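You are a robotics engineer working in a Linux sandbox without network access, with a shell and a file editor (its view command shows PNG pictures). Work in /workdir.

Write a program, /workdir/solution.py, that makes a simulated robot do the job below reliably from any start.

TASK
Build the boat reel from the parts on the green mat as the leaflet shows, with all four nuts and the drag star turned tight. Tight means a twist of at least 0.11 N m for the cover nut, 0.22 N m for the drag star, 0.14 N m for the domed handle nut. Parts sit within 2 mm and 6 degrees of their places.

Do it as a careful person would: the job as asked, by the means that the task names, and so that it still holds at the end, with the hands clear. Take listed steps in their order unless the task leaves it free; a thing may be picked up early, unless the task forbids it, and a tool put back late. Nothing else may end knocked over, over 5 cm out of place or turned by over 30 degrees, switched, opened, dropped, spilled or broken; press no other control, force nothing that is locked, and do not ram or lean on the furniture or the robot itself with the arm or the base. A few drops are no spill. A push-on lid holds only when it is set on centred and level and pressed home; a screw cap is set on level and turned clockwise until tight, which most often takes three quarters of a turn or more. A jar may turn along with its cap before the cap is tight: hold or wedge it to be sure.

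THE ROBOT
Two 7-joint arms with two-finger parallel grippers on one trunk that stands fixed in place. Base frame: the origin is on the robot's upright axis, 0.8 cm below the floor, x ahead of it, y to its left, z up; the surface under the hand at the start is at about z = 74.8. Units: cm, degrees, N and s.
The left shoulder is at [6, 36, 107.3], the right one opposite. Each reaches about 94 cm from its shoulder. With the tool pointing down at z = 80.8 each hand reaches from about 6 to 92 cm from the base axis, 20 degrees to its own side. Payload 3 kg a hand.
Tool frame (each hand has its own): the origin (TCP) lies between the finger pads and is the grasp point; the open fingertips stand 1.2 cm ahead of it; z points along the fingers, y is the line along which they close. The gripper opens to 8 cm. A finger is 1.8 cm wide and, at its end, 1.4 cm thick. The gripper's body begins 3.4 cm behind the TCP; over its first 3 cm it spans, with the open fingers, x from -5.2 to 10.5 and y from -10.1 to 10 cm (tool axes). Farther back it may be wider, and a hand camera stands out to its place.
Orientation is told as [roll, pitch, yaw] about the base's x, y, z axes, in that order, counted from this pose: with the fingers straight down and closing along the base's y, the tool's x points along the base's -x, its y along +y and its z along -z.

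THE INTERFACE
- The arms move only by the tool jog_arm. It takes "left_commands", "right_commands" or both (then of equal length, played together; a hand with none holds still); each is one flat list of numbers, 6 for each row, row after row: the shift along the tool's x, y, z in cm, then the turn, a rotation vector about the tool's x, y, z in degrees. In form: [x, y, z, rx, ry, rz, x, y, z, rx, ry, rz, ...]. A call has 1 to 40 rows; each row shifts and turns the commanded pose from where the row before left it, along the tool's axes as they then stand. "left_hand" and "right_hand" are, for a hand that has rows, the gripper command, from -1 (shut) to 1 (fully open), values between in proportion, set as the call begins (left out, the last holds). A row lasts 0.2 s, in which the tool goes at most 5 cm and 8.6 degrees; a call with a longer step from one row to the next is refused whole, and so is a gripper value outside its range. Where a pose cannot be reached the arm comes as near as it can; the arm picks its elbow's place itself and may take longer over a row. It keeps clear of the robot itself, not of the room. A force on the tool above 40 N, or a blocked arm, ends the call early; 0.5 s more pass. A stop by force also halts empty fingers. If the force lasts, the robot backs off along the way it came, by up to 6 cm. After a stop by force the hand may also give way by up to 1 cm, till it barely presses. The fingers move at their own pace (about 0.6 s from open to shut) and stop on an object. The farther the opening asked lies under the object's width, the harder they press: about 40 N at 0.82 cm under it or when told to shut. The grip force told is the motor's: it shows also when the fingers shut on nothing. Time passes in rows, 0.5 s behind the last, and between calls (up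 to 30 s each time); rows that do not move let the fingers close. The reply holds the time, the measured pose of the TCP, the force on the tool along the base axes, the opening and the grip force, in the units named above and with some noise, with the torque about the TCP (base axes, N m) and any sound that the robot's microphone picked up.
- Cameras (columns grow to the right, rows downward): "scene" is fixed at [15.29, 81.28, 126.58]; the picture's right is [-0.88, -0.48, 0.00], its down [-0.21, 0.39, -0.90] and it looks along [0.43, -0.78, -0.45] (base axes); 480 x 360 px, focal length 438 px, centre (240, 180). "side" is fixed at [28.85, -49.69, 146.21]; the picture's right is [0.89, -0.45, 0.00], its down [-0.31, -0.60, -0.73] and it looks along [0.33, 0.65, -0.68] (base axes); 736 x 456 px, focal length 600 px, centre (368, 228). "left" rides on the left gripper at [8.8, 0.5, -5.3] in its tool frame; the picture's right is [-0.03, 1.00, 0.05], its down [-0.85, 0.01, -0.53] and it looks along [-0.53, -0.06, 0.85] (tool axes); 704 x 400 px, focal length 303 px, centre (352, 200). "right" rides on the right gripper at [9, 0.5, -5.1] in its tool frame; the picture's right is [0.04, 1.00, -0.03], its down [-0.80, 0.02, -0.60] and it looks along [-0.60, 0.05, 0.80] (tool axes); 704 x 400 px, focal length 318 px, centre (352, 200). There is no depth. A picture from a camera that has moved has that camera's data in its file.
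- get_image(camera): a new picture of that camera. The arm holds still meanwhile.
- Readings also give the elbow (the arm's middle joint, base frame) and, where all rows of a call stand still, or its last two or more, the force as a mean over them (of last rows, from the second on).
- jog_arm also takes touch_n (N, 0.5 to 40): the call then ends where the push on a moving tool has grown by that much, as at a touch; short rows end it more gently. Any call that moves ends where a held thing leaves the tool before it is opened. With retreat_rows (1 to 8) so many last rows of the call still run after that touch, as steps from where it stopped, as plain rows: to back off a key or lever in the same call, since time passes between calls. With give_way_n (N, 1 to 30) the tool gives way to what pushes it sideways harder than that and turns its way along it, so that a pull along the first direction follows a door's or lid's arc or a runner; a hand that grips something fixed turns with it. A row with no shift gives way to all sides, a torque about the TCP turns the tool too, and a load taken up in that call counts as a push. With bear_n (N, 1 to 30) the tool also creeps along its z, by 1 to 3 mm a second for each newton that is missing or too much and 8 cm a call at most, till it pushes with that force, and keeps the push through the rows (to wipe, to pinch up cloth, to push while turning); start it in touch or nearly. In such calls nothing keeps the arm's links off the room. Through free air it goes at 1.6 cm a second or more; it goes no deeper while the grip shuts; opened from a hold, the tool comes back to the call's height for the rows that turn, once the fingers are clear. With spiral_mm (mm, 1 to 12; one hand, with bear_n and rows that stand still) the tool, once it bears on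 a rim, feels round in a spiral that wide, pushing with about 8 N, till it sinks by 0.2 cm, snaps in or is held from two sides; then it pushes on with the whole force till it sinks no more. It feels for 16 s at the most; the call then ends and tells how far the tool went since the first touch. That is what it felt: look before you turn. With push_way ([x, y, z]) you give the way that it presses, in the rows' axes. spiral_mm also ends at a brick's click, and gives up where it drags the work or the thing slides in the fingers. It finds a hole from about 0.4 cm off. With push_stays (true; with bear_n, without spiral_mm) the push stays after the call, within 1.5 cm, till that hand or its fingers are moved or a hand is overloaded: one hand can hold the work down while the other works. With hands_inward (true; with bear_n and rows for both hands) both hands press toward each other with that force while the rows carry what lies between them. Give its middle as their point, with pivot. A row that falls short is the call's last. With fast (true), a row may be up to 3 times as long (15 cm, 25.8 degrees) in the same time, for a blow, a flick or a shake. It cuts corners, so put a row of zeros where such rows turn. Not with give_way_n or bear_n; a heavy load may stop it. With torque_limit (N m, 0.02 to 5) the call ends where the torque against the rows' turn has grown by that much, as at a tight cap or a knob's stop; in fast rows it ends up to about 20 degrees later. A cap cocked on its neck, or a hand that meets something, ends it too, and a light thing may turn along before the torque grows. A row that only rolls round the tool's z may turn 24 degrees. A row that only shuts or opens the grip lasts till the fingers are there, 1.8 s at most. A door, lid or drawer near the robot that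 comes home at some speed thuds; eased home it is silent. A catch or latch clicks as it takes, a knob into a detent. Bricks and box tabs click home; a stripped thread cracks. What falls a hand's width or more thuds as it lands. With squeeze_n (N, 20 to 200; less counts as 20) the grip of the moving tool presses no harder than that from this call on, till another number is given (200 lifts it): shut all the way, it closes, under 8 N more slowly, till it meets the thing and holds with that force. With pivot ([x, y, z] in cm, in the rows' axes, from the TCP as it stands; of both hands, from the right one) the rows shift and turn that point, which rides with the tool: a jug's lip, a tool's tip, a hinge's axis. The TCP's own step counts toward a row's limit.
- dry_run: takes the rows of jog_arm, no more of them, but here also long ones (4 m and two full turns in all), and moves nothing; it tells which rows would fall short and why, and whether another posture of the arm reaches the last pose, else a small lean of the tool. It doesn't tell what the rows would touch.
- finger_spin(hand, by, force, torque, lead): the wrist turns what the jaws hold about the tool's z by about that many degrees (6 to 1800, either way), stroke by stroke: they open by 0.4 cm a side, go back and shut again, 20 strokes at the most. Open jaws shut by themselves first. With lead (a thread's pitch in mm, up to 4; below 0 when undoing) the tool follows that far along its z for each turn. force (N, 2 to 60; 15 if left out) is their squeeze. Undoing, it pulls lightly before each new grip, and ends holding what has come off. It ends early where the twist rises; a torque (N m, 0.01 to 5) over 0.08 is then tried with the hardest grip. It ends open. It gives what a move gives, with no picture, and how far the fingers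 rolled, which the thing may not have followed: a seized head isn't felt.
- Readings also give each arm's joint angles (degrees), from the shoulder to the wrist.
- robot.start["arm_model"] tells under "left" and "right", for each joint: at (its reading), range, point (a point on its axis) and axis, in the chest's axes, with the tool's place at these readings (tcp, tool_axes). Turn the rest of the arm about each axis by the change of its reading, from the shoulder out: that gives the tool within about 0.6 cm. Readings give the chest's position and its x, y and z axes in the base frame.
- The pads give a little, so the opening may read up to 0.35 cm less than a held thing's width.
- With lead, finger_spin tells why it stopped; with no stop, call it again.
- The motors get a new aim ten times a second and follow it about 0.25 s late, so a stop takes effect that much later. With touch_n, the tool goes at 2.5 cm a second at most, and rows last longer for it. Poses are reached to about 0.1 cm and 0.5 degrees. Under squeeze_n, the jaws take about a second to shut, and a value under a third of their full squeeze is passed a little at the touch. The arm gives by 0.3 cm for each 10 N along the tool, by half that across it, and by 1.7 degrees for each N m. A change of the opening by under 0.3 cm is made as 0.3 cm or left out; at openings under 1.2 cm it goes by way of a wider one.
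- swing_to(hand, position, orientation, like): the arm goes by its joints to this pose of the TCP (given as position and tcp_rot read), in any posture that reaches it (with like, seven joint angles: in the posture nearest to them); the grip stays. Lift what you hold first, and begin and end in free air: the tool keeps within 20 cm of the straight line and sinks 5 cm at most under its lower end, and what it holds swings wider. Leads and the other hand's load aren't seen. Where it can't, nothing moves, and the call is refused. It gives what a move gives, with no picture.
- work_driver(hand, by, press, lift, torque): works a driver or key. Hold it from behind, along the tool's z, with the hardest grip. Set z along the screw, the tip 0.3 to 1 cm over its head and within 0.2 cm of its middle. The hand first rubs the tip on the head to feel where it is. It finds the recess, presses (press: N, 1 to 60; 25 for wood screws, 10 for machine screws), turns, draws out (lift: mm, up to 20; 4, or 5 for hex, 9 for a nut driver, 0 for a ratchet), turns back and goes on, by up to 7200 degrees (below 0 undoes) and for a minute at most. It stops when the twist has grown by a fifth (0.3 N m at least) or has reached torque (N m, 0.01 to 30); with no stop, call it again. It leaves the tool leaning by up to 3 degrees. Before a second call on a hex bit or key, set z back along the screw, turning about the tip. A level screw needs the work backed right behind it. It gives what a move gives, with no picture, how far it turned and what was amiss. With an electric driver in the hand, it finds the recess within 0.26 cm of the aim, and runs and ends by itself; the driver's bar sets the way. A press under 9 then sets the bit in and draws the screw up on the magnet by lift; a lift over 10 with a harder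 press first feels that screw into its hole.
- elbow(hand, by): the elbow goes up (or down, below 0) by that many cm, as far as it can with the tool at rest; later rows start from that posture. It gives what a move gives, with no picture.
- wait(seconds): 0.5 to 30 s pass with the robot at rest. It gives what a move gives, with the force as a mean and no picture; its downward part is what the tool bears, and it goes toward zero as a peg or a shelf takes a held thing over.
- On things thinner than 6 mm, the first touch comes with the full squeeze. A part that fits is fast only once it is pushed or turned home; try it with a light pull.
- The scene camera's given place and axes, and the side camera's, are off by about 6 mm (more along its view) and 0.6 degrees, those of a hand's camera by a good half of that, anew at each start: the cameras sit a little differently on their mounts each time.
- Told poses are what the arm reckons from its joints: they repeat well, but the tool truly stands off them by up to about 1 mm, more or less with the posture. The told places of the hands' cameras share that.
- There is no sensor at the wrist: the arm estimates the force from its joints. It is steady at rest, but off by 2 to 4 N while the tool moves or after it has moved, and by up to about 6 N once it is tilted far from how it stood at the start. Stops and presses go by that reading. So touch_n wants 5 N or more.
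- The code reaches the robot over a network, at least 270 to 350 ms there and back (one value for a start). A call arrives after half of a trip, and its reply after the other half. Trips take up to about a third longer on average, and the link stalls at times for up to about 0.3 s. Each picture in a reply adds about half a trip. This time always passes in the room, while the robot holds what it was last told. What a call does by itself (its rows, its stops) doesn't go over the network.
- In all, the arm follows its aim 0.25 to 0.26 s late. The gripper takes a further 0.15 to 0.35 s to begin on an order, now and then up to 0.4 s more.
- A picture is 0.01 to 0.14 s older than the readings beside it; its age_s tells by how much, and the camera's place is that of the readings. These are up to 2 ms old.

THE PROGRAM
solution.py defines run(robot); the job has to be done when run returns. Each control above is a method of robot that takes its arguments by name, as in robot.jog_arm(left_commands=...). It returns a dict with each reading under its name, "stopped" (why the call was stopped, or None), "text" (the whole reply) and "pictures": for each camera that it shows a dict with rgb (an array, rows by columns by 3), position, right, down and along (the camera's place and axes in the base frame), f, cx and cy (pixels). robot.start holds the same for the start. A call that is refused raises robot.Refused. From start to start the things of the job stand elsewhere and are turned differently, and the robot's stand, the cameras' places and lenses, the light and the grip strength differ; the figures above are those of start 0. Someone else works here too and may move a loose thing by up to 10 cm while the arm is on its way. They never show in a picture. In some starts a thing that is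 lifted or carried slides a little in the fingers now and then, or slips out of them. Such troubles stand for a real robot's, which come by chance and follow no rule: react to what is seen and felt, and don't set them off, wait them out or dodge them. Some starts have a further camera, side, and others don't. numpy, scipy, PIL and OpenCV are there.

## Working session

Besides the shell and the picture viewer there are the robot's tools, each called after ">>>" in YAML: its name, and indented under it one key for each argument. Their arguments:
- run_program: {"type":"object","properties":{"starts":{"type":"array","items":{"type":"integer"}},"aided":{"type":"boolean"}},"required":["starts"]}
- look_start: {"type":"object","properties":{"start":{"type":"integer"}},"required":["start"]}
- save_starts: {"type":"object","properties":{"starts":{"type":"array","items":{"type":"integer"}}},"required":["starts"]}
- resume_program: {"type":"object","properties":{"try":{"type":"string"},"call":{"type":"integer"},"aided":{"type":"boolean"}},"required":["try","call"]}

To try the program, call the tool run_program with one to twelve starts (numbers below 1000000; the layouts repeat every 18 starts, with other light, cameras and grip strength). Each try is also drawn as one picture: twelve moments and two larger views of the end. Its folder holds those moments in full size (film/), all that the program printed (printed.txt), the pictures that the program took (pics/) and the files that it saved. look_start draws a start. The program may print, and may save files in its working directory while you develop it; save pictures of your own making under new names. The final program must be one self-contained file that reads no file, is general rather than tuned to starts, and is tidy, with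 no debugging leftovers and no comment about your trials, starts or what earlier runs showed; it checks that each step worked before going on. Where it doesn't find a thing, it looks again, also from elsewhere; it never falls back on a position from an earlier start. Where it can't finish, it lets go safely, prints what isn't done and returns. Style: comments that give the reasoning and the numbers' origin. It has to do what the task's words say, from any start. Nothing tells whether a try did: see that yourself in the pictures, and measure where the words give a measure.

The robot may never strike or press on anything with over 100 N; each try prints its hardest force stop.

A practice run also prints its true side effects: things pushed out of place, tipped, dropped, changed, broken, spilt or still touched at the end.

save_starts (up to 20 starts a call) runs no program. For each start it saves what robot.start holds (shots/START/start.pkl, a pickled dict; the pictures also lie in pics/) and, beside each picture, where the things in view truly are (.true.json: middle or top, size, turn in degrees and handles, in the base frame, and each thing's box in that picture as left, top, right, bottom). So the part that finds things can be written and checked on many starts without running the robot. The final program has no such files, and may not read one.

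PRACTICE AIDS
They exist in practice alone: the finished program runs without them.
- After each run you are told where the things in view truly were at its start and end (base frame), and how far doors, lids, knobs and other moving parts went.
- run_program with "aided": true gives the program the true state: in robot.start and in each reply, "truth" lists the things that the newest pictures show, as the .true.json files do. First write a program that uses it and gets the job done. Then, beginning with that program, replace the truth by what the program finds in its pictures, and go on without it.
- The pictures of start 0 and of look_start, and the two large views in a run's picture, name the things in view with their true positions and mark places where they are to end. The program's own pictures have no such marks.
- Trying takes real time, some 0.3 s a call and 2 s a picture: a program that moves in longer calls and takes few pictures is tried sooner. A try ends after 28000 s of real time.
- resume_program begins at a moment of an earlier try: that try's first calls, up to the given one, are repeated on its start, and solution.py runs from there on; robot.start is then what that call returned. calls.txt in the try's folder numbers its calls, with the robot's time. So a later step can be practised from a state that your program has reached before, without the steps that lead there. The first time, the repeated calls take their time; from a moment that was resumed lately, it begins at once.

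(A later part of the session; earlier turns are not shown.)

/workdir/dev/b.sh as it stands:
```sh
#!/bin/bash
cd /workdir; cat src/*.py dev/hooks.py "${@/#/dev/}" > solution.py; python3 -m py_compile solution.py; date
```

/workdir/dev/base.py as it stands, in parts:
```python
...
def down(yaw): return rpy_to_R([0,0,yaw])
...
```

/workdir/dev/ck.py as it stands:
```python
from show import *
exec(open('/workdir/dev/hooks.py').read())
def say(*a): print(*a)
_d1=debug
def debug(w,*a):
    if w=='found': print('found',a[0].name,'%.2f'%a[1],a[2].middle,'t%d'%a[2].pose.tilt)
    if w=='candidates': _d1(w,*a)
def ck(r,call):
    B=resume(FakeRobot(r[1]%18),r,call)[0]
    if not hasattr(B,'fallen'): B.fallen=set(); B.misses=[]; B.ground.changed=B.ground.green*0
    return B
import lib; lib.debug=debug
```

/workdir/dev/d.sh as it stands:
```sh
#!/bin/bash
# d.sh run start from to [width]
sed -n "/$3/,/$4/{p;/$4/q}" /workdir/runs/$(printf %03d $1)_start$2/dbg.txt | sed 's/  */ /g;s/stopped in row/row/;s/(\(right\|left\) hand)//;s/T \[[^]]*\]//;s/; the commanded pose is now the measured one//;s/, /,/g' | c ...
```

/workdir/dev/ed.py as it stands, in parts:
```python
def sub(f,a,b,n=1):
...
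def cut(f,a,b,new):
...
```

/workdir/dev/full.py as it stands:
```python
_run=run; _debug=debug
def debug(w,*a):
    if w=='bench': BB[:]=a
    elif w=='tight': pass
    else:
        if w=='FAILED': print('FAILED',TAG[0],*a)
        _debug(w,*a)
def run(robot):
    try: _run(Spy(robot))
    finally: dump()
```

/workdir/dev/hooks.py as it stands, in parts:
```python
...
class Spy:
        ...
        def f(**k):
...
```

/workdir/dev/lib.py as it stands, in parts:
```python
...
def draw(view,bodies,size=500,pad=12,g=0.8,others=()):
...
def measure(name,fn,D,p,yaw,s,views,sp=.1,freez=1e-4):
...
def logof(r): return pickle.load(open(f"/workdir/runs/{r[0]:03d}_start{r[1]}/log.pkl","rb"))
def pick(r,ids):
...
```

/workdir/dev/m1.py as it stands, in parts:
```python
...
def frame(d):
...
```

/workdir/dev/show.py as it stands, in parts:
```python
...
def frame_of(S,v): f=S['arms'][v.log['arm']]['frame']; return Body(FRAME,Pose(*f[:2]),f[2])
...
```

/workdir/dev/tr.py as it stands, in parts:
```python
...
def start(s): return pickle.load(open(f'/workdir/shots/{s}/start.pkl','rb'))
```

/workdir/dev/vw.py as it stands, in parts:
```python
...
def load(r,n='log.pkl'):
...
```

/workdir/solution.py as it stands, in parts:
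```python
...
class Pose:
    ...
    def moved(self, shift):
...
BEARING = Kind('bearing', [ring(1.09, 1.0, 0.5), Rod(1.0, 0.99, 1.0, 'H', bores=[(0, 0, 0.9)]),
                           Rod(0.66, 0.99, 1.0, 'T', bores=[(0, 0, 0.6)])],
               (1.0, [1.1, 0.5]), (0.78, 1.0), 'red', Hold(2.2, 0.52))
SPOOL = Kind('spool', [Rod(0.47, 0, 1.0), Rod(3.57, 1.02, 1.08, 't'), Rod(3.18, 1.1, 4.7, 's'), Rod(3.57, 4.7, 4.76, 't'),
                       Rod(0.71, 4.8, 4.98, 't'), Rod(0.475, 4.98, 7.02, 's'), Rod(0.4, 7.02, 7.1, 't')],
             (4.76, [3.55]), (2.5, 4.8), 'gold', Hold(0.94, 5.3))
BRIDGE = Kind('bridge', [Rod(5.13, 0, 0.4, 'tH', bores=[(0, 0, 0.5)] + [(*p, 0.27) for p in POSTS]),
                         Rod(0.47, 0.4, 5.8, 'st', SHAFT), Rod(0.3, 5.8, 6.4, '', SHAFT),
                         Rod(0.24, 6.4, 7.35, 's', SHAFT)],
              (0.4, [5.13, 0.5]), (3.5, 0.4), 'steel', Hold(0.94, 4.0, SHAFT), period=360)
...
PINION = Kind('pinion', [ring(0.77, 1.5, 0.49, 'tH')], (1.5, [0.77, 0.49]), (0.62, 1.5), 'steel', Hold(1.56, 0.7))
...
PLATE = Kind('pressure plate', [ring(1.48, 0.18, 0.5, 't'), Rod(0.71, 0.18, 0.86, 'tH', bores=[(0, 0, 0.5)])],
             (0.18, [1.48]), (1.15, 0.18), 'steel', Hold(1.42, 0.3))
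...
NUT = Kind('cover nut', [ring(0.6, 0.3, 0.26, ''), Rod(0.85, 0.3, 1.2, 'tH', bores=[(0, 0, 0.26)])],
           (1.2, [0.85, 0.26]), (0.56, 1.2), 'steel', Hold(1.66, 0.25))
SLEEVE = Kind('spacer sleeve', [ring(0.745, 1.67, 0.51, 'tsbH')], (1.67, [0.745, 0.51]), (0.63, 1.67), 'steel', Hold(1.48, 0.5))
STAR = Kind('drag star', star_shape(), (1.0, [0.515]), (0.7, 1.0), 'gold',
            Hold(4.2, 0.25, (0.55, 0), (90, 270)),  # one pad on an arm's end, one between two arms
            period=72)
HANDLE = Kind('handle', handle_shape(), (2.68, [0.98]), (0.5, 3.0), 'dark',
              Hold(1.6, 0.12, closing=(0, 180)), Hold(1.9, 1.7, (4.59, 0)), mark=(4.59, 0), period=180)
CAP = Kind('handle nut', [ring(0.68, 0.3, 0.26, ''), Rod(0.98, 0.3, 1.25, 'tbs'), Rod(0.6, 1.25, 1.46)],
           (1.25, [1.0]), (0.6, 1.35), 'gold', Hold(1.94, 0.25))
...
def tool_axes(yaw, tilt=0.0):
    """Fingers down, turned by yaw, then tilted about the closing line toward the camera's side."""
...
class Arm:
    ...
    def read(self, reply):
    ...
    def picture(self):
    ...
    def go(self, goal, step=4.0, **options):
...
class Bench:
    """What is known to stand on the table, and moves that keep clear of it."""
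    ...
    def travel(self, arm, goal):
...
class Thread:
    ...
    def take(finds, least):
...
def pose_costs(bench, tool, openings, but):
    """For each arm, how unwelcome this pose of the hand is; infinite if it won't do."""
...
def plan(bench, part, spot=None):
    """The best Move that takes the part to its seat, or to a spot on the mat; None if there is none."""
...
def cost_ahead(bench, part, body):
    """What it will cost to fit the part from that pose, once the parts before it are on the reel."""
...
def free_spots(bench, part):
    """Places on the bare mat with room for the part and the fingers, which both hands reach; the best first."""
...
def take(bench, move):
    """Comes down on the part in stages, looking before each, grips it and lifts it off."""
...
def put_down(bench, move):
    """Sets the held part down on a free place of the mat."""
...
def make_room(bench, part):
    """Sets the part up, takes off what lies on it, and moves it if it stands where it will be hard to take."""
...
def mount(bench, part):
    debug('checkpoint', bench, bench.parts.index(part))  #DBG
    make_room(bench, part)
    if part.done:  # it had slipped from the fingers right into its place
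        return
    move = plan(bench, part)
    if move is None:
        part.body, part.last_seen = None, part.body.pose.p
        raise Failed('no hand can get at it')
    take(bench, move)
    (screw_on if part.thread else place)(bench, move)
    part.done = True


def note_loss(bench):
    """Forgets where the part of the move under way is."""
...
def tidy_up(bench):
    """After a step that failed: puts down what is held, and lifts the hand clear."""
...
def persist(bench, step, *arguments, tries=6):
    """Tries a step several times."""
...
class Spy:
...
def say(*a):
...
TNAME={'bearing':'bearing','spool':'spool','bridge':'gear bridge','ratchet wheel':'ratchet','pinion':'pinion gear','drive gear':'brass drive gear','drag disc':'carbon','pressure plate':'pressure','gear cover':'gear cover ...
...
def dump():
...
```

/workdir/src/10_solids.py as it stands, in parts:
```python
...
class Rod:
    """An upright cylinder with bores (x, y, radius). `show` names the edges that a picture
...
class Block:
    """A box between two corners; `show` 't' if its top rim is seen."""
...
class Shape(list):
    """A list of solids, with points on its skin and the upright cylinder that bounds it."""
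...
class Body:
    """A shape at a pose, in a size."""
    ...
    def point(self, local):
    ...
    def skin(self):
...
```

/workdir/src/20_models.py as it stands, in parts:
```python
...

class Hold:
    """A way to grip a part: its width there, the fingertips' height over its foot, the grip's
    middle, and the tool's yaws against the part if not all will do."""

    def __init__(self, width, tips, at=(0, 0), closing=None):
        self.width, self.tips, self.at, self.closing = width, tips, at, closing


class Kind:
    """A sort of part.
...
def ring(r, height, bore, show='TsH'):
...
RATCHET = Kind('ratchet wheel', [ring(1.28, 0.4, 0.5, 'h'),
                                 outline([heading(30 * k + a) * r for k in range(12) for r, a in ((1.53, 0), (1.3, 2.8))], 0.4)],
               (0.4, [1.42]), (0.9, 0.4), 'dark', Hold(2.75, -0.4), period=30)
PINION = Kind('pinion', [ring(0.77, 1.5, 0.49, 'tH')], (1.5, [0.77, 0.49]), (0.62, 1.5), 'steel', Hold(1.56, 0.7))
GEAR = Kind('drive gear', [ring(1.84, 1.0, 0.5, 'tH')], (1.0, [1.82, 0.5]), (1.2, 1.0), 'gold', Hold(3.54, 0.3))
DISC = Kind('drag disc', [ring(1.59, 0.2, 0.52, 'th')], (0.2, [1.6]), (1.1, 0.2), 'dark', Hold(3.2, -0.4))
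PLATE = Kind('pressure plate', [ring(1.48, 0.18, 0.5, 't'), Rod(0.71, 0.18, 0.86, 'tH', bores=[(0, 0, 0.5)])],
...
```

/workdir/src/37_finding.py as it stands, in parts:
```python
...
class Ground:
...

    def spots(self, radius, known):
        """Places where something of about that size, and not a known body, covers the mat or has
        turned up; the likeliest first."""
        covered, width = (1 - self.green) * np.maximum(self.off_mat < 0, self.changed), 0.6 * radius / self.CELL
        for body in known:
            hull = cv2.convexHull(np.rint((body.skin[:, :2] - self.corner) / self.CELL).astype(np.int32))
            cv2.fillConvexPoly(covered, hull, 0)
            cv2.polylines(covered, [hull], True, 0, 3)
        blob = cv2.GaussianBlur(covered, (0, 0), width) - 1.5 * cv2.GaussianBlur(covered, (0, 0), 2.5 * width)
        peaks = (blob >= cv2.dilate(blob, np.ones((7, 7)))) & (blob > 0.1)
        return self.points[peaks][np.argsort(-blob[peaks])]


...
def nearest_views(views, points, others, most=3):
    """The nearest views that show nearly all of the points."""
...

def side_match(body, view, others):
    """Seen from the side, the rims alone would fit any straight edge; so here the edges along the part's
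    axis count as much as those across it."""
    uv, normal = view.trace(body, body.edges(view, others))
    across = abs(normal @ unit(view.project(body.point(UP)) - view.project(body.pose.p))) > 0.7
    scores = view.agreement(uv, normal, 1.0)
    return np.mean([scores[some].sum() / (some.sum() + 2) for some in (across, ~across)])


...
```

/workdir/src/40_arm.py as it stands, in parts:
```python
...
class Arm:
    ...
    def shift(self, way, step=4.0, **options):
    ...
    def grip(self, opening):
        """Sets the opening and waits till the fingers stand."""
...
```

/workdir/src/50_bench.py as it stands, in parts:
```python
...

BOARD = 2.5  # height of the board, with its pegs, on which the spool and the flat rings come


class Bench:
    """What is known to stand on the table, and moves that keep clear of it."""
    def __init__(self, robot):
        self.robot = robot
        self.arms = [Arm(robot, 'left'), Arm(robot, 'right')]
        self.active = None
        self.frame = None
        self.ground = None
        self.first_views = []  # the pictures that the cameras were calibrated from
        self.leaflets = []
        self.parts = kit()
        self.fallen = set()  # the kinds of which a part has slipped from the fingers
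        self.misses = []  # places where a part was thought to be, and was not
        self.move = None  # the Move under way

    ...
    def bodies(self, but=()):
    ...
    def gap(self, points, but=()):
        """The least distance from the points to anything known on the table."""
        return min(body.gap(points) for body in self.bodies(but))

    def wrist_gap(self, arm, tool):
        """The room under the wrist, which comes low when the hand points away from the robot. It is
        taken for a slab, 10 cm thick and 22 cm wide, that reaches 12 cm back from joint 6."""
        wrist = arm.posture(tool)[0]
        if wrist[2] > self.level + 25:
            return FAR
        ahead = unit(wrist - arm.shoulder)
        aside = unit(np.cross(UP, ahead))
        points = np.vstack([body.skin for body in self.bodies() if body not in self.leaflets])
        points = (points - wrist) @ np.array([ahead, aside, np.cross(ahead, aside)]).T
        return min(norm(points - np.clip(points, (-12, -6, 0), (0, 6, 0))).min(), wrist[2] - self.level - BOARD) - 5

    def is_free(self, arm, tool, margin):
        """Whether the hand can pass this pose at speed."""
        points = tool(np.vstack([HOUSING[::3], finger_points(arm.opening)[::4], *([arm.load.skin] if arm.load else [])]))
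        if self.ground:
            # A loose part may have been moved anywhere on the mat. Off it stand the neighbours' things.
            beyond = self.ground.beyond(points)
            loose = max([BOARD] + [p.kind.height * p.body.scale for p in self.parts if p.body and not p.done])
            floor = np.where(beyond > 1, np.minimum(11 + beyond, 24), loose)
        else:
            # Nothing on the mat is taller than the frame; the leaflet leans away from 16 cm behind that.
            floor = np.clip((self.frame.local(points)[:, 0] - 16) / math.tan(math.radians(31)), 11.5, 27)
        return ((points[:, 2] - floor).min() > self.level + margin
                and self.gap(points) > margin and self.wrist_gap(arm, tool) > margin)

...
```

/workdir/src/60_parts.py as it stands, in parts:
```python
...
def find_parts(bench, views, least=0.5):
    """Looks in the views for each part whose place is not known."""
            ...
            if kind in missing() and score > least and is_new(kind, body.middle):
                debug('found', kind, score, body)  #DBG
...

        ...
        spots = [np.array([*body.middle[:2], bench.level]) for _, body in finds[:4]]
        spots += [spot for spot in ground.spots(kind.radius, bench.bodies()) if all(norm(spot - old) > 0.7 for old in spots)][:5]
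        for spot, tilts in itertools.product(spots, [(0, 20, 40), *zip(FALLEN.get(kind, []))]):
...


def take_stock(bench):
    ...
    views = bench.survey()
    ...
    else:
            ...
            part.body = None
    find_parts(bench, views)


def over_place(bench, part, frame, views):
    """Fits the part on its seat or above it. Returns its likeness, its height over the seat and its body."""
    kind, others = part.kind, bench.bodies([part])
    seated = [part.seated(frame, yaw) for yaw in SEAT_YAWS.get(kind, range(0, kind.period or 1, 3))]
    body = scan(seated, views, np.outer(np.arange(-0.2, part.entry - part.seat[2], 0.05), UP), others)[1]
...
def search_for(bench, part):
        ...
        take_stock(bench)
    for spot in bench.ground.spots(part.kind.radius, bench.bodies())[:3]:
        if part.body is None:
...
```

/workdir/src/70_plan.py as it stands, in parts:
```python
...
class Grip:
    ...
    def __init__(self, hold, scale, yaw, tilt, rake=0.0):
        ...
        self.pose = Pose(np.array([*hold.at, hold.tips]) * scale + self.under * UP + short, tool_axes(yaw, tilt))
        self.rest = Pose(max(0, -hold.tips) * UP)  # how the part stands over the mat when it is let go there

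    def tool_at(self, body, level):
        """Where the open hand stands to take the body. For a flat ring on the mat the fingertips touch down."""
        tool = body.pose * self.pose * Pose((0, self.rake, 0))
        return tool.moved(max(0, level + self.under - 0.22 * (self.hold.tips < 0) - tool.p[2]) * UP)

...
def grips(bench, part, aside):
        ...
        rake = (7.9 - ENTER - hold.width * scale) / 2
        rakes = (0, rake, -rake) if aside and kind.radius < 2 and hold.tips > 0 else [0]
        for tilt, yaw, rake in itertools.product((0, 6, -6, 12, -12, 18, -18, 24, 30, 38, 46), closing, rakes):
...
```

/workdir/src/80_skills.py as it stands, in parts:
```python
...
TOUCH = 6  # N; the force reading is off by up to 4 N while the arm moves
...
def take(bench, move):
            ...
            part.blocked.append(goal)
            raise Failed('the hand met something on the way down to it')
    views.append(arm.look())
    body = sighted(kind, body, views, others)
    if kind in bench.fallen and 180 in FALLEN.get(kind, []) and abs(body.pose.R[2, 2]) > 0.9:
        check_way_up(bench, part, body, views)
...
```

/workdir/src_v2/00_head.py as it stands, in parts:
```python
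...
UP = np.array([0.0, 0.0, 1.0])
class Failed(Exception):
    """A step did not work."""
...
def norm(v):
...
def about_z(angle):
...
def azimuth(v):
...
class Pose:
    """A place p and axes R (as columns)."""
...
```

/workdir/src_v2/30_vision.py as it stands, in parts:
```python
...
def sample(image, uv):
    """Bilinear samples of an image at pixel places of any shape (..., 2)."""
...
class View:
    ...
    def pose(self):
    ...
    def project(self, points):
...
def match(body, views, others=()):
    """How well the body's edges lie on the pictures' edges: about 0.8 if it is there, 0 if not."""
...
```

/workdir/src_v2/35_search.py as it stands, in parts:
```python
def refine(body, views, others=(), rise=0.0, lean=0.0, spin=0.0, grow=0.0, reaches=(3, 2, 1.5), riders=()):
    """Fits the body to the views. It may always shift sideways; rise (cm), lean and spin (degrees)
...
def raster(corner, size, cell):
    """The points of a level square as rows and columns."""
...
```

View /workdir/v/a.png

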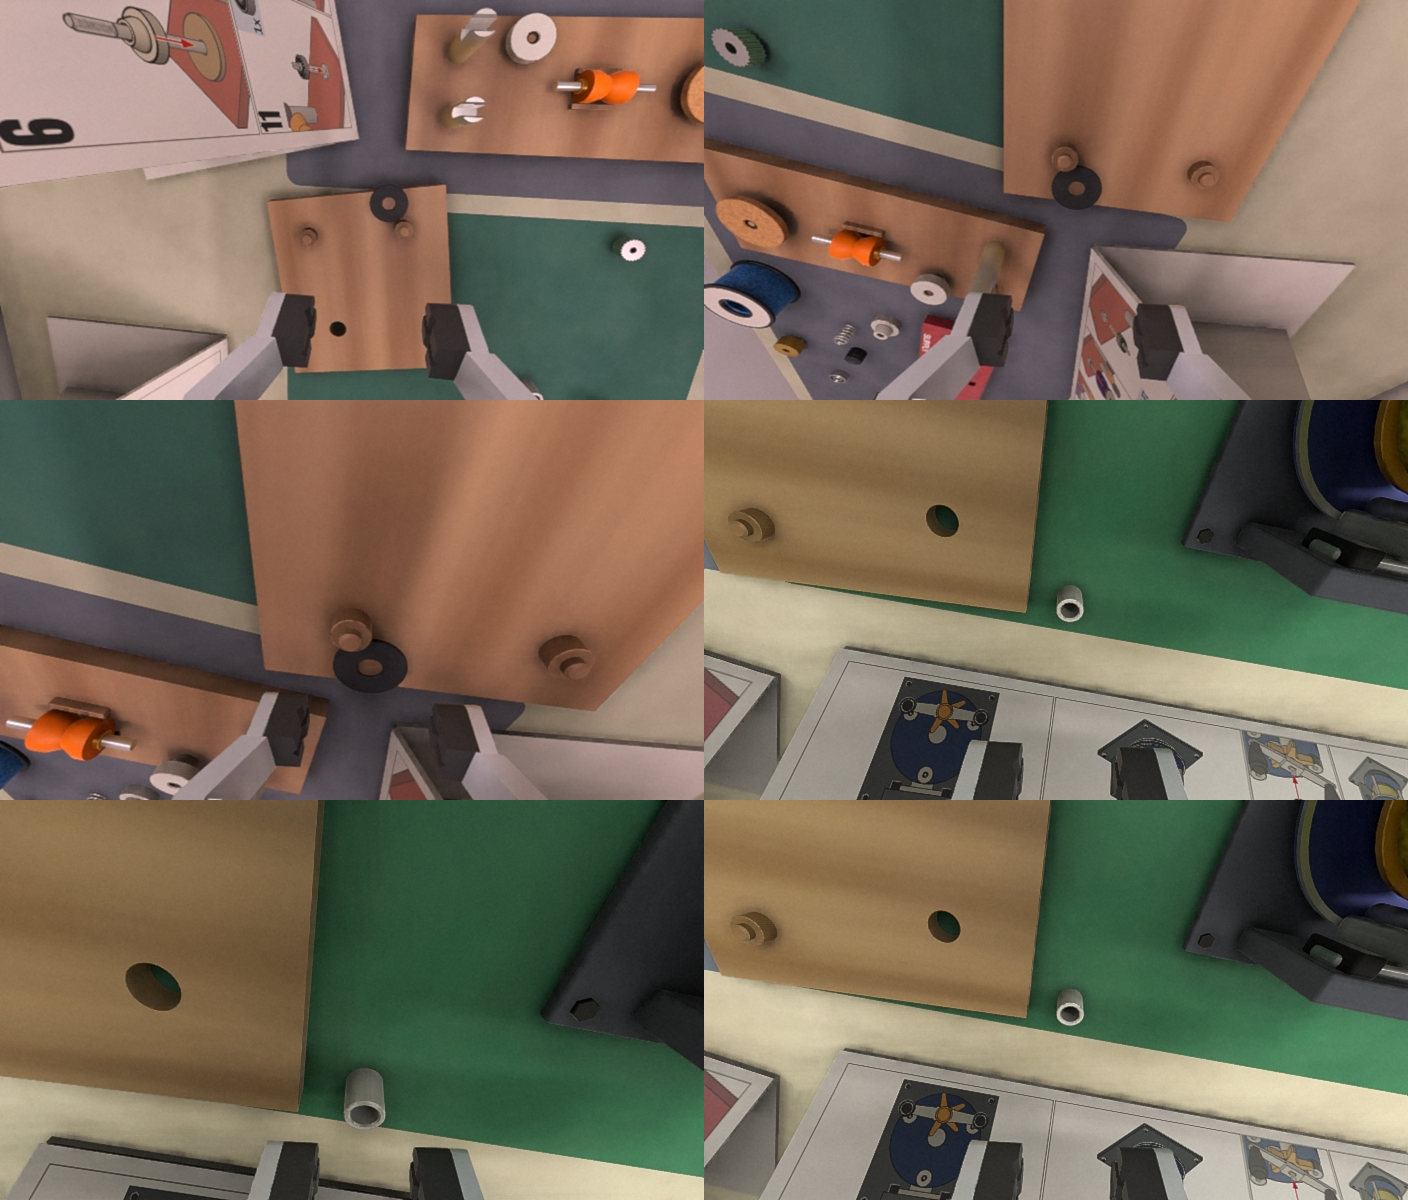

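```bash
cd /workdir; dev/d.sh 27 66 "FAILED it slipped" "gripped" | tail -8; cd dev; cat > x.py <<'EOF'
from show import *
def board(D):
    return Shape([Block((D['x0'],D['y0'],0),(D['x1'],D['y1'],D['h']),'t'), *(Rod(D['r'],D['h'],D['z'],'t',(x,0)) for x in (-3.85,3.85)), *(Rod(D['r2'],D['z'],D['z2'],'t',(x,0)) for x in (-3.85,3.85))])
ims=[]
for s in (55,62,63,71):
    r=(27,s); L=logof(r); S=load(r,'state.pkl'); T=S['truth']
    a,b=[np.array([t for t in T if n in t['name']][0]['centre']) for n in ('carbon','ratchet')]
    ids=[i for i,p in enumerate(L) if p['arm']=='right' and i>1 and norm((p['p']-a)[:2])<22][:30]
    V,S=pick(r,ids); f=frame_of(S,V[0]); print(norm((a-b)[:2])/f.scale,f.scale)
    D=dict(x0=-7,x1=7,y0=-3,y1=13,h=1.2,r=.8,z=2.0,r2=.43,z2=2.5)
    bd=Body(board(D),Pose([*((a+b)/2)[:2],f.pose.p[2]],about_z(azimuth(b-a))),f.scale)
    v=min(V,key=lambda v:norm((v.pose.p-bd.middle)[:2])-v.pose.p[2])
    P=raster(np.array([-12,-7,1.2]),24,0.05); ims.append(sample(v.rgb,v.project(bd.point(P))))
    for k in range(0,480,20): cv2.line(ims[-1],(k,0),(k,6+6*(k==240)),(255,0,0)); cv2.line(ims[-1],(0,k),(6+6*(k==140),k),(255,0,0))
sv('a',ims,2)
EOF
python3 x.py
```

```text
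 [247] r {'right_hand': 0.07} [70.17,-8.76,85.68] [0.1,0.0,-60.0] F [2.5,1.4,-1.0]  w 4.3 0.1 
 sighted 85 drag disc 0.87 [70.2 -8.9 75.8] t0 err [ 0. 0. -0.1] t0
 [249] r {'touch_n': 6} [70.21,-8.9,79.02] [0.1,0.0,-60.0] F [1.6,1.5,-0.4]  w 4.3 0.0 
 sighted 86 drag disc 0.78 [70.2 -8.87 75.85] t0 err [ 0. 0.03 -0.05] t0
 [251] r {'touch_n': 6} [70.25,-8.89,76.73] [0.1,0.0,-60.0] F [2.2,-0.6,0.3]  w 4.3 0.1 
 sighted 87 drag disc 0.72 [70.18 -8.86 75.87] t0 err [-0.02 0.04 -0.03] t0
 [253] r {'right_hand': -1.0} [70.25,-8.88,76.71] [-0.5,0.0,-60.0] F [2.5,-0.7,-0.2]  w 2.82 40.2 
 gripped 88 drag disc 0.62 w -0.17 load [-0. 0. 0.02] err [0.04 0.04 0.04] t0
7.98273254009098 0.9603427604529285
7.872754187706644 0.9827468594961515
7.800022579051959 0.939050618976831
7.84258192503484 0.9720838741489455
```

View /workdir/v/a.png

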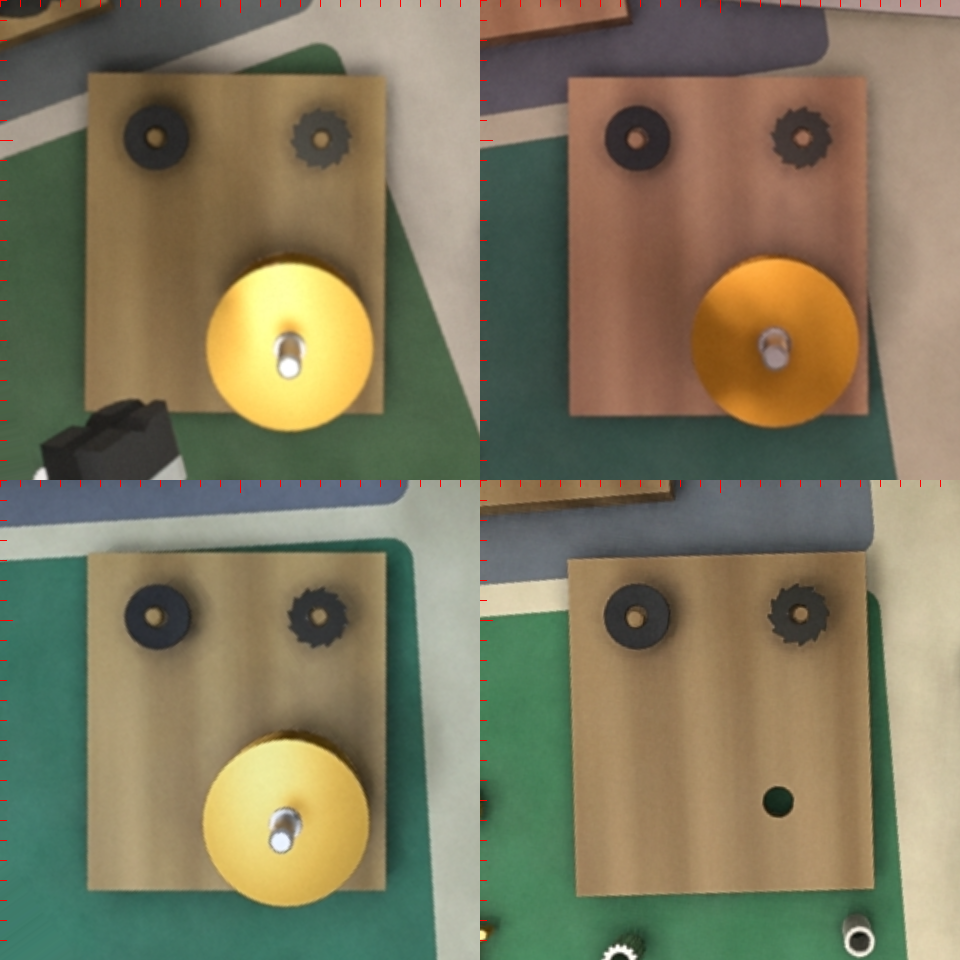

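```bash
cd /workdir; grep -n -A16 "FAILED it slipped" runs/027_start66/dbg.txt | head -1 | cut -c1-150; dev/d.sh 27 66 "MOVE drag disc" "FAILED it slipped" | tail -4; grep -l "drag disc it" runs/*/printed.txt; cd dev; cat > x.py <<'EOF'
from show import *
def board(D):
    return Shape([Block((D['x0'],D['y0'],0),(D['x1'],D['y1'],D['h']),'t'), *(Rod(D['r'],D['h'],D['z'],'t',(x,0)) for x in (-D['p'],D['p'])), *(Rod(D['r2'],D['z'],D['z2'],'t',(x,0)) for x in (-D['p'],D['p']))])
ims=[]
for s in (62,71):
    r=(27,s); L=logof(r); S=load(r,'state.pkl'); T=S['truth']
    a,b=[np.array([t for t in T if n in t['name']][0]['centre']) for n in ('carbon','ratchet')]
    ids=[i for i,p in enumerate(L) if p['arm']=='right' and i>80 and norm((p['p']-a)[:2])<22][:30]
    V,S=pick(r,ids); f=frame_of(S,V[0])
    D=dict(x0=-7.5,x1=7.35,y0=-3.2,y1=13.65,h=1.2,r=.8,z=2.1,r2=.43,z2=2.5,p=3.94)
    b,W=measure('b',board,D,[*((a+b)/2)[:2],f.pose.p[2]],azimuth(b-a),f.scale,V); ims+=[draw(W[0],[b])]
EOF
python3 x.py
```

```text
253:FAILED it slipped out of the fingers
 gripped 81 drag disc 0.64 w -0.16 load [-0.04 0. 0.01] err [ 0.05 -0.02 0.03] t0
 [236] r [70.11,-8.78,79.19] [0.1,-0.3,-59.7] F [0.6,0.1,0.3]  w 0.0 21.2 row 4 : the held thing left the tool
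 [237] r [70.13,-8.81,79.19] [0.0,-0.3,-59.7] F [1.0,-0.3,0.4]  w 0.0 21.1 
FAILED it slipped out of the fingers
runs/027_start62/printed.txt
runs/027_start66/printed.txt
b 14 [ 81.389 -20.948  73.597] 14.0 match 0.57 {'x0': -7.674, 'x1': 7.252, 'y0': -3.283, 'y1': 13.649, 'h': 1.148, 'r': 0.751, 'z': 1.92, 'r2': 0.301, 'z2': 2.368, 'p': 3.986}
b 9 [ 74.025 -28.564  73.587] 2.6 match 0.66 {'x0': -7.515, 'x1': 7.316, 'y0': -3.275, 'y1': 13.564, 'h': 1.172, 'r': 0.726, 'z': 2.006, 'r2': 0.37, 'z2': 2.325, 'p': 3.952}
```

```bash
cd /workdir/dev; cat > y.py <<'EOF'
from ed import *
sub('20_models.py','''

class Hold:
    """A way to grip a part: its width there, the fingertips' height over its foot, the grip's
    middle, and the tool's yaws against the part if not all will do."""

    def __init__(self, width, tips, at=(0, 0), closing=None):
        self.width, self.tips, self.at, self.closing = width, tips, at, closing
''','''# The two flat rings come on the pegs of a wooden board; its origin lies between them.
BOARD = Shape([Block((-7.4, -3.3, 0), (7.4, 13.6, 1.1), 't'), *(Rod(0.74, 1.1, 2.3, '', (x, 0)) for x in (-3.95, 3.95))])


class Hold:
    """A way to grip a part: its width there, the fingertips' height over its foot, the grip's middle, the tool's
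    yaws against the part if not all will do, and how much deeper the tips go by feel, round a thin part."""

    def __init__(self, width, tips, at=(0, 0), closing=None, sink=0.0):
        self.width, self.tips, self.at, self.closing, self.sink = width, tips, at, closing, sink
''')
sub('20_models.py','Hold(2.75, -0.4)','Hold(2.75, 0.3, sink=0.6)')
sub('20_models.py','Hold(3.2, -0.4)','Hold(3.2, 0.3, sink=0.6)')
sub('70_plan.py','''        self.rest = Pose(max(0, -hold.tips) * UP)  # how the part stands over the mat when it is let go there''','''        self.rest = Pose()  # how the part stands over the mat when it is let go there''')
sub('70_plan.py','''to take the body. For a flat ring on the mat the fingertips touch down."""''','''to take the body."""''')
sub('70_plan.py',' - 0.22 * (self.hold.tips < 0)','')
sub('70_plan.py','and hold.tips > 0 else','and not hold.sink else')
sub('80_skills.py','''            raise Failed('the hand met something on the way down to it')
''','''            raise Failed('the hand met something on the way down to it')
    if grip.hold.sink and not arm.shift(-grip.hold.sink * away, 0.1, touch_n=TOUCH, rest=1):
        arm.shift(-0.1 * away)  # the tips have to bear on what it lies on, or they pass over it
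''')
sub('50_bench.py','''BOARD = 2.5  # height of the board, with its pegs, on which the spool and the flat rings come


''','')
sub('50_bench.py','''        self.leaflets = []
''','''        self.leaflets = []
        self.boards = []
''')
sub('50_bench.py','for body in self.bodies(but))\n','for body in self.bodies(but) + self.boards)\n')
sub('50_bench.py','self.level - BOARD)','self.level - BOARD.bound.z1)')
sub('50_bench.py','max([BOARD] +','max([BOARD.bound.z1] +')
sub('60_parts.py','''    find_parts(bench, views)


def over_place''','''    find_parts(bench, views)
    rings = [part.body for part in bench.parts if part.kind in (RATCHET, DISC)]
    if all(rings) and not bench.boards:
        bench.boards = find_boards(views, bench.frame, *(ring.pose.p for ring in rings))


def over_place''')
sub('37_finding.py','''def side_match''','''def find_boards(views, frame, a, b):
    """The board whose pegs are at these two places, as a list of one; empty if there is none."""
    origin = [*(a + b)[:2] / 2, frame.pose.p[2]]
    views = nearest_views(views, np.array([origin, a, b]), [frame])
    boards = [refine(Body(BOARD, Pose(origin, about_z(azimuth(way))), frame.scale), views, [frame], spin=3, reaches=(5, 3, 2))
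              for way in (a - b, b - a)]
    debug('boards', [round(match(board, views, [frame]), 2) for board in boards])  #DBG
    return [board for board in boards if match(board, views, [frame]) > 0.5]


def side_match''')
cut('37_finding.py','    def spots(self','        blob = ','''    def under(self, bodies):
        """Which places lie under these bodies or right beside them."""
        mask = np.zeros(self.green.shape, np.uint8)
        for body in bodies:
            hull = cv2.convexHull(np.rint((body.skin[:, :2] - self.corner) / self.CELL).astype(np.int32))
            cv2.fillConvexPoly(mask, hull, 1)
            cv2.polylines(mask, [hull], True, 1, 3)
        return mask > 0

    def spots(self, radius, known, boards):
        """Places where something of about that size, and not a known body, covers the mat, or has
        turned up on a board or off the mat; the likeliest first."""
        covered = (1 - self.green) * np.maximum((self.off_mat < 0) & ~self.under(boards), self.changed) * ~self.under(known)
        width = 0.6 * radius / self.CELL
''')
sub('60_parts.py','ground.spots(kind.radius, bench.bodies()) if all(norm(spot - old) > 0.7 for old in spots)][:5]','ground.spots(kind.radius, bench.bodies(), bench.boards)\n                  if all(norm(spot - old) > 0.7 for old in spots)][:5]')
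sub('60_parts.py','spots(part.kind.radius, bench.bodies())','spots(part.kind.radius, bench.bodies(), bench.boards)')
sub('37_finding.py','''    views = nearest_views(views, np.array([origin, a, b]), [frame])
''','''    views = nearest_views(views, np.array([origin, a, b]), [frame]) or views
''')
EOF
python3 y.py; cat > x.py <<'EOF'
from ck import *
import os
lib.debug=lambda w,*a: print(w,*a)
for s in (55,56,59,60,62,63,64,66,67,69,70,71):
    r=(27,s); L=logof(r); c=min(map(int,os.listdir(f'/workdir/runs/027_start{s}/ck'))); B=ck(r,c)
    V,S=pick(r,[i for i,p in enumerate(L[:22]) if p['by'][-1]=='look_down'])
    find_boards(V,B.frame,B.parts[3].body.pose.p,B.parts[6].body.pose.p)
EOF
python3 x.py; cat e13.py
```

```text
boards [0.69, 0.19]
boards [0.68, 0.1]
boards [0.69, 0.11]
boards [0.73, 0.14]
boards [0.67, 0.07]
boards [0.73, 0.11]
boards [0.65, 0.13]
boards [0.83, 0.1]
boards [0.74, 0.09]
boards [0.74, 0.12]
boards [0.78, 0.11]
boards [0.82, 0.15]
def run(robot):
    robot=Spy(robot); a=Arm(robot,'left')
    def yaw():
        a.picture(); return true(STAR,a.pose.p)['yaw']
    a.picture(); c=np.array(true(SLEEVE,a.pose.p)['centre']) if true(SLEEVE,a.pose.p) else np.array([62.75,2.5,0])
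    side=np.sign((c-a.pose.p)@a.pose.R[:,1]); axis=np.array([62.8,2.45,86.4]); print(c,axis)
    def roll(by,step=8,**o):
        n=math.ceil(abs(by)/step); P=Pose(axis)
        return a.follow([P*Pose(R=about_z(-by*i/n))*P.inverse()*a.aim for i in range(1,n+1)],**o)
    def hy(): return round(azimuth(-a.pose.R[:,0]),1)
    print('start',hy(),yaw(),a.torque[2])
    roll(-30); print(hy(),yaw(),a.torque[2]); o=[]; base=None
    for i in range(30):
        roll(3,1); o.append((hy(),yaw(),float(a.torque[2])))
        if i>5 and np.mean([x[2] for x in o[-2:]])>-.13+.55: break
    print(*o)
    for step,lim in ((8,.33),(1,.33),(1,.33),(1,.4),(1,.4)):
        roll(-25); o=[yaw()]
        for i in range(3):
            roll(38,step,torque_limit=lim); o.append((hy(),yaw(),float(a.torque[2])))
        print(step,lim,*o)
```

```bash
cd /workdir; for s in 60 62 63 66; do echo == $s; grep -B3 -A22 "FAILED it slipped" runs/027_start$s/dbg.txt | grep "gripped\|left the tool\|found\|cand\|MOVE" | sed 's/  */ /g;s/F \[.*T \[[^]]*\]//' | cut -c1-150; done
```

```text
== 60
 [325] l [73.7, 5.84, 95.27] [0.3, 6.3, 158.3]  w 0.0 28.7 heard: thud | stopped in row 32 (left hand): the held thing left the tool; the commanded po
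 cand gear cover 0.89 [77.5 1.2] t0 lo-0.0; 0.56 [77.5 1.2] t0 lo-0.0;
 found 113 gear cover 0.89 [77.52 1.19 74.35] t0 err [ 0.02 -0.01 -0.06] t0
MOVE gear cover ('right', 'cost 4.9 tilt 6 rake 0.0 yaw 0 stroke 0')
 gripped 117 gear cover 0.85 w -0.08 load [-0.07 -0. 0.01] err [ 0.05 0.12 -0. ] t0
 [651] r [53.89, -31.46, 89.33] [-0.2, 0.5, -62.2]  w 0.0 32.9 heard: thud | stopped in row 10 (right hand): the held thing left the tool; the command
 cand handle nut 0.83 [ 52. -19.5] t18 lo-0.2; 0.80 [ 52.1 -19.5] t29 lo-0.1; 0.68 [ 52. -19.9] t8 lo0.4; 0.64 [ 52.1 -19.6] t163 lo0.2; 0.64 [ 52.1 -
 found 176 handle nut 0.83 [ 51.89 -19.26 74.33] t19 err [ 0. 0.24 -0.28] t0
MOVE handle nut ('right', 'cost 5.0 tilt 0 rake 0.0 yaw 207 stroke 260')
 cand handle nut 0.76 [ 52.1 -19.7] t2 lo-0.1; 0.50 [ 51.9 -19.5] t175 lo0.2;
 gripped 180 handle nut 0.48 w -0.10 load [ 0.03 -0. 0.04] err [0.02 0. 0.02] t4
== 62
 [236] r [77.59, -21.97, 87.29] [0.1, 0.0, -70.1]  w 0.0 22.2 stopped in row 3 (right hand): the held thing left the tool; the commanded pose is now t
 cand drag disc 0.80 [ 79. -23.8] t0 lo1.0; 0.80 [ 79. -23.8] t0 lo1.0; 0.20 [ 52.8 -14.2] t37 lo1.1; -0.00 [ 59.3 -23.5] t16 lo0.2;
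 found 84 drag disc 0.71 [ 79.02 -23.76 74.64] t1 err [ 0.02 0.04 -0.08] t0
MOVE drag disc ('right', 'cost 7.4 tilt 0 rake 0.0 yaw 42 stroke 0')
MOVE drag disc ('right', 'cost 8.7 tilt 6 rake 0.0 yaw 137 stroke 0')
== 63
 [550] r [48.77, -37.0, 89.17] [1.9, 5.4, -75.8]  w 1.78 0.1 heard: thud | stopped in row 7 (right hand): the held thing left the tool; the commanded 
 cand drag star 0.72 [ 48.9 -38.5] t0 lo-0.0; 0.72 [ 48.9 -38.5] t0 lo-0.0; 0.72 [ 48.9 -38.5] t0 lo-0.0;
 found 140 drag star 0.72 [ 48.92 -38.46 73.18] t0 err [-0.01 0.08 0.07] t0
MOVE drag star ('right', 'cost 10.3 tilt 0 rake 0.0 yaw 297 stroke 260')
 gripped 144 drag star 0.67 w 0.24 load [-0.03 0.09 0.11] err [-0.04 -0.03 -0.06] t1
== 66
 gripped 81 drag disc 0.64 w -0.16 load [-0.04 0. 0.01] err [ 0.05 -0.02 0.03] t0
 [236] r [70.11, -8.78, 79.19] [0.1, -0.3, -59.7]  w 0.0 21.2 stopped in row 4 (right hand): the held thing left the tool; the commanded pose is now t
 cand drag disc 0.87 [70.2 -8.8] t2 lo1.7; 0.87 [70.2 -8.8] t3 lo1.7; 0.87 [70.2 -8.8] t3 lo1.7; 0.86 [70.2 -8.8] t3 lo1.7; 0.86 [70.2 -8.8] t3 lo1.7;
 found 84 drag disc 0.78 [70.18 -8.78 75.8 ] t3 err [-0.02 0.13 -0.17] t0
MOVE drag disc ('right', 'cost 5.6 tilt 0 rake 0.0 yaw 47 stroke 0')
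 gripped 88 drag disc 0.62 w -0.17 load [-0. 0. 0.02] err [0.04 0.04 0.04] t0
 gripped 104 gear cover 0.82 w -0.07 load [ 0.02 0. -0.03] err [0.02 0.06 0.02] t0
 [299] l [63.91, 38.52, 80.36] [0.1, 0.1, 77.7]  w 0.0 31.1 stopped in row 4 (left hand): the held thing left the tool; the commanded pose is now the 
 cand gear cover 0.88 [64.2 38.3] t0 lo-0.1; 0.65 [64.2 38.3] t0 lo-0.1; 0.65 [64.2 38.3] t0 lo-0.1; -0.12 [67.2 35.3] t0 lo7.4;
 found 107 gear cover 0.88 [64.15 38.3 73.94] t0 err [-0.05 0.01 -0.08] t0
MOVE gear cover ('left', 'cost 0.9 tilt 0 rake 0.0 yaw 0 stroke 0')
 gripped 111 gear cover 0.84 w -0.07 load [-0. -0. 0.07] err [0.01 0.05 0.03] t0
 [541] l [56.96, -0.08, 81.15] [0.0, 0.0, -65.6]  w 0.0 30.7 stopped in row 20 (left hand): the held thing left the tool; the commanded pose is now th
 cand spacer sleeve 0.86 [56.9 6.3] t1 lo0.3; 0.86 [56.9 6.3] t1 lo0.3; 0.38 [50.3 7. ] t32 lo0.1; 0.36 [50.3 8.1] t87 lo1.3; 0.35 [61.6 9.1] t98 lo0.
 found 146 spacer sleeve 0.86 [56.94 6.28 74.26] t1 err [ 0.02 -0.02 0.24] t0
MOVE spacer sleeve ('right', 'cost 9.5 tilt 0 rake 0.0 yaw 2 stroke 0')
 gripped 150 spacer sleeve 0.68 w -0.11 load [-0.03 -0. 0.11] err [-0.17 -0.04 0.06] t0
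```

```bash
cd /workdir/dev; cat > drop.py <<'EOF'
exec(open('/workdir/dev/full.py').read())
def truth_of(part,arm,others):
    arm.picture(); T=[t for t in TRUTH['now'] if TNAME[part.kind.name] in t['name'] and all(norm(np.array(t['centre'])-o)>.6 for o in others)]
    return '%s t%d'%(np.round(np.array(T[0]['centre'])-(0,0,BB[0].level),1),T[0]['tilt']) if T else '?'
def drop(B,part,h,tilt):
    make_room(B,part)
    for spot in free_spots(B,part):
        move=plan(B,part,spot)
        if move: break
    else: raise Failed('no plan')
    take(B,move); arm=move.arm
    best=min((pose_costs(B,Pose(spot+(h+2.5)*UP,tool_axes(y,tilt)),(2,5),[part])[B.arms.index(arm)],y) for y in range(0,360,20))
    if best[0]==np.inf: raise Failed('no drop pose')
    goal=Pose(spot,tool_axes(best[1],tilt)); goal=goal.moved((max(B.level-goal(arm.load.skin)[:,2].min(),2.5)+h)*UP)
    B.travel(arm,goal.moved(max(0,9-h)*UP)); arm.go(goal,1,touch_n=6)
    arm.grip(min(8,move.grip.width+2)); arm.load=None; note_loss(B); tidy_up(B)
def recover(B,part):
    debug('checkpoint',B,B.parts.index(part))
    make_room(B,part); move=plan(B,part) if part.kind in (DISC,RATCHET,SPOOL,BRIDGE) else None
    if move: take(B,move); put_down(B,move)
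    elif cost_ahead(B,part,part.body)==np.inf: part.body,part.last_seen=None,part.body.pose.p; raise Failed('no hand')
def run(robot):
    robot=Spy(robot); B=Bench(robot); BB[:]=[B]; rng=np.random.default_rng(int(abs(robot.start['left_position'][0])*100))
    try:
        persist(B,Bench.locate_frame); persist(B,take_stock)
        for kind,h,tilt in DROPS(rng):
            part=min((p for p in B.parts if p.kind is kind and p.body),key=lambda p:p.body.pose.p[0],default=None)
            if not part: continue
            others=[p.body.middle for p in B.parts if p.kind is kind and p is not part and p.body]
            try: persist(B,drop,part,h,tilt,tries=2)
            except Failed as e: print('no drop',kind.name,e); continue
            n=NCALL[0]; a=truth_of(part,B.active,others); say('DROPPED',kind.name,a)
            try: persist(B,recover,part,tries=4); res='ok'
            except Failed as e: res='GAVE UP'; part.body=None
            print('==',kind.name,'h%d t%d'%(h,tilt),a,'->',res,truth_of(part,B.active,others),'calls',n,NCALL[0])
    finally: dump()
EOF
cat > d1.py <<'EOF'
def DROPS(rng):
    small=[(k,rng.choice([1,3,6]),rng.uniform(30,60)) for k in (NUT,CAP,SLEEVE,PINION,BEARING)]
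    flat=[(k,rng.choice([5,12]),rng.uniform(0,25)) for k in (PLATE,DISC,RATCHET,STAR,HANDLE,SPOOL,BRIDGE)]
    return [flat[i] for i in rng.permutation(7)[:2]]+[small[i] for i in rng.permutation(5)[:3]]
EOF
./b.sh drop.py d1.py; cd ..; python3 - <<'EOF'
s=open('solution.py').read().replace("exec(open('/workdir/dev/full.py').read())",open('dev/full.py').read()); open('solution.py','w').write(s)
EOF
sed -i '1d' dev/drop.py
```

```text
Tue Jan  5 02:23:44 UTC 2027
```

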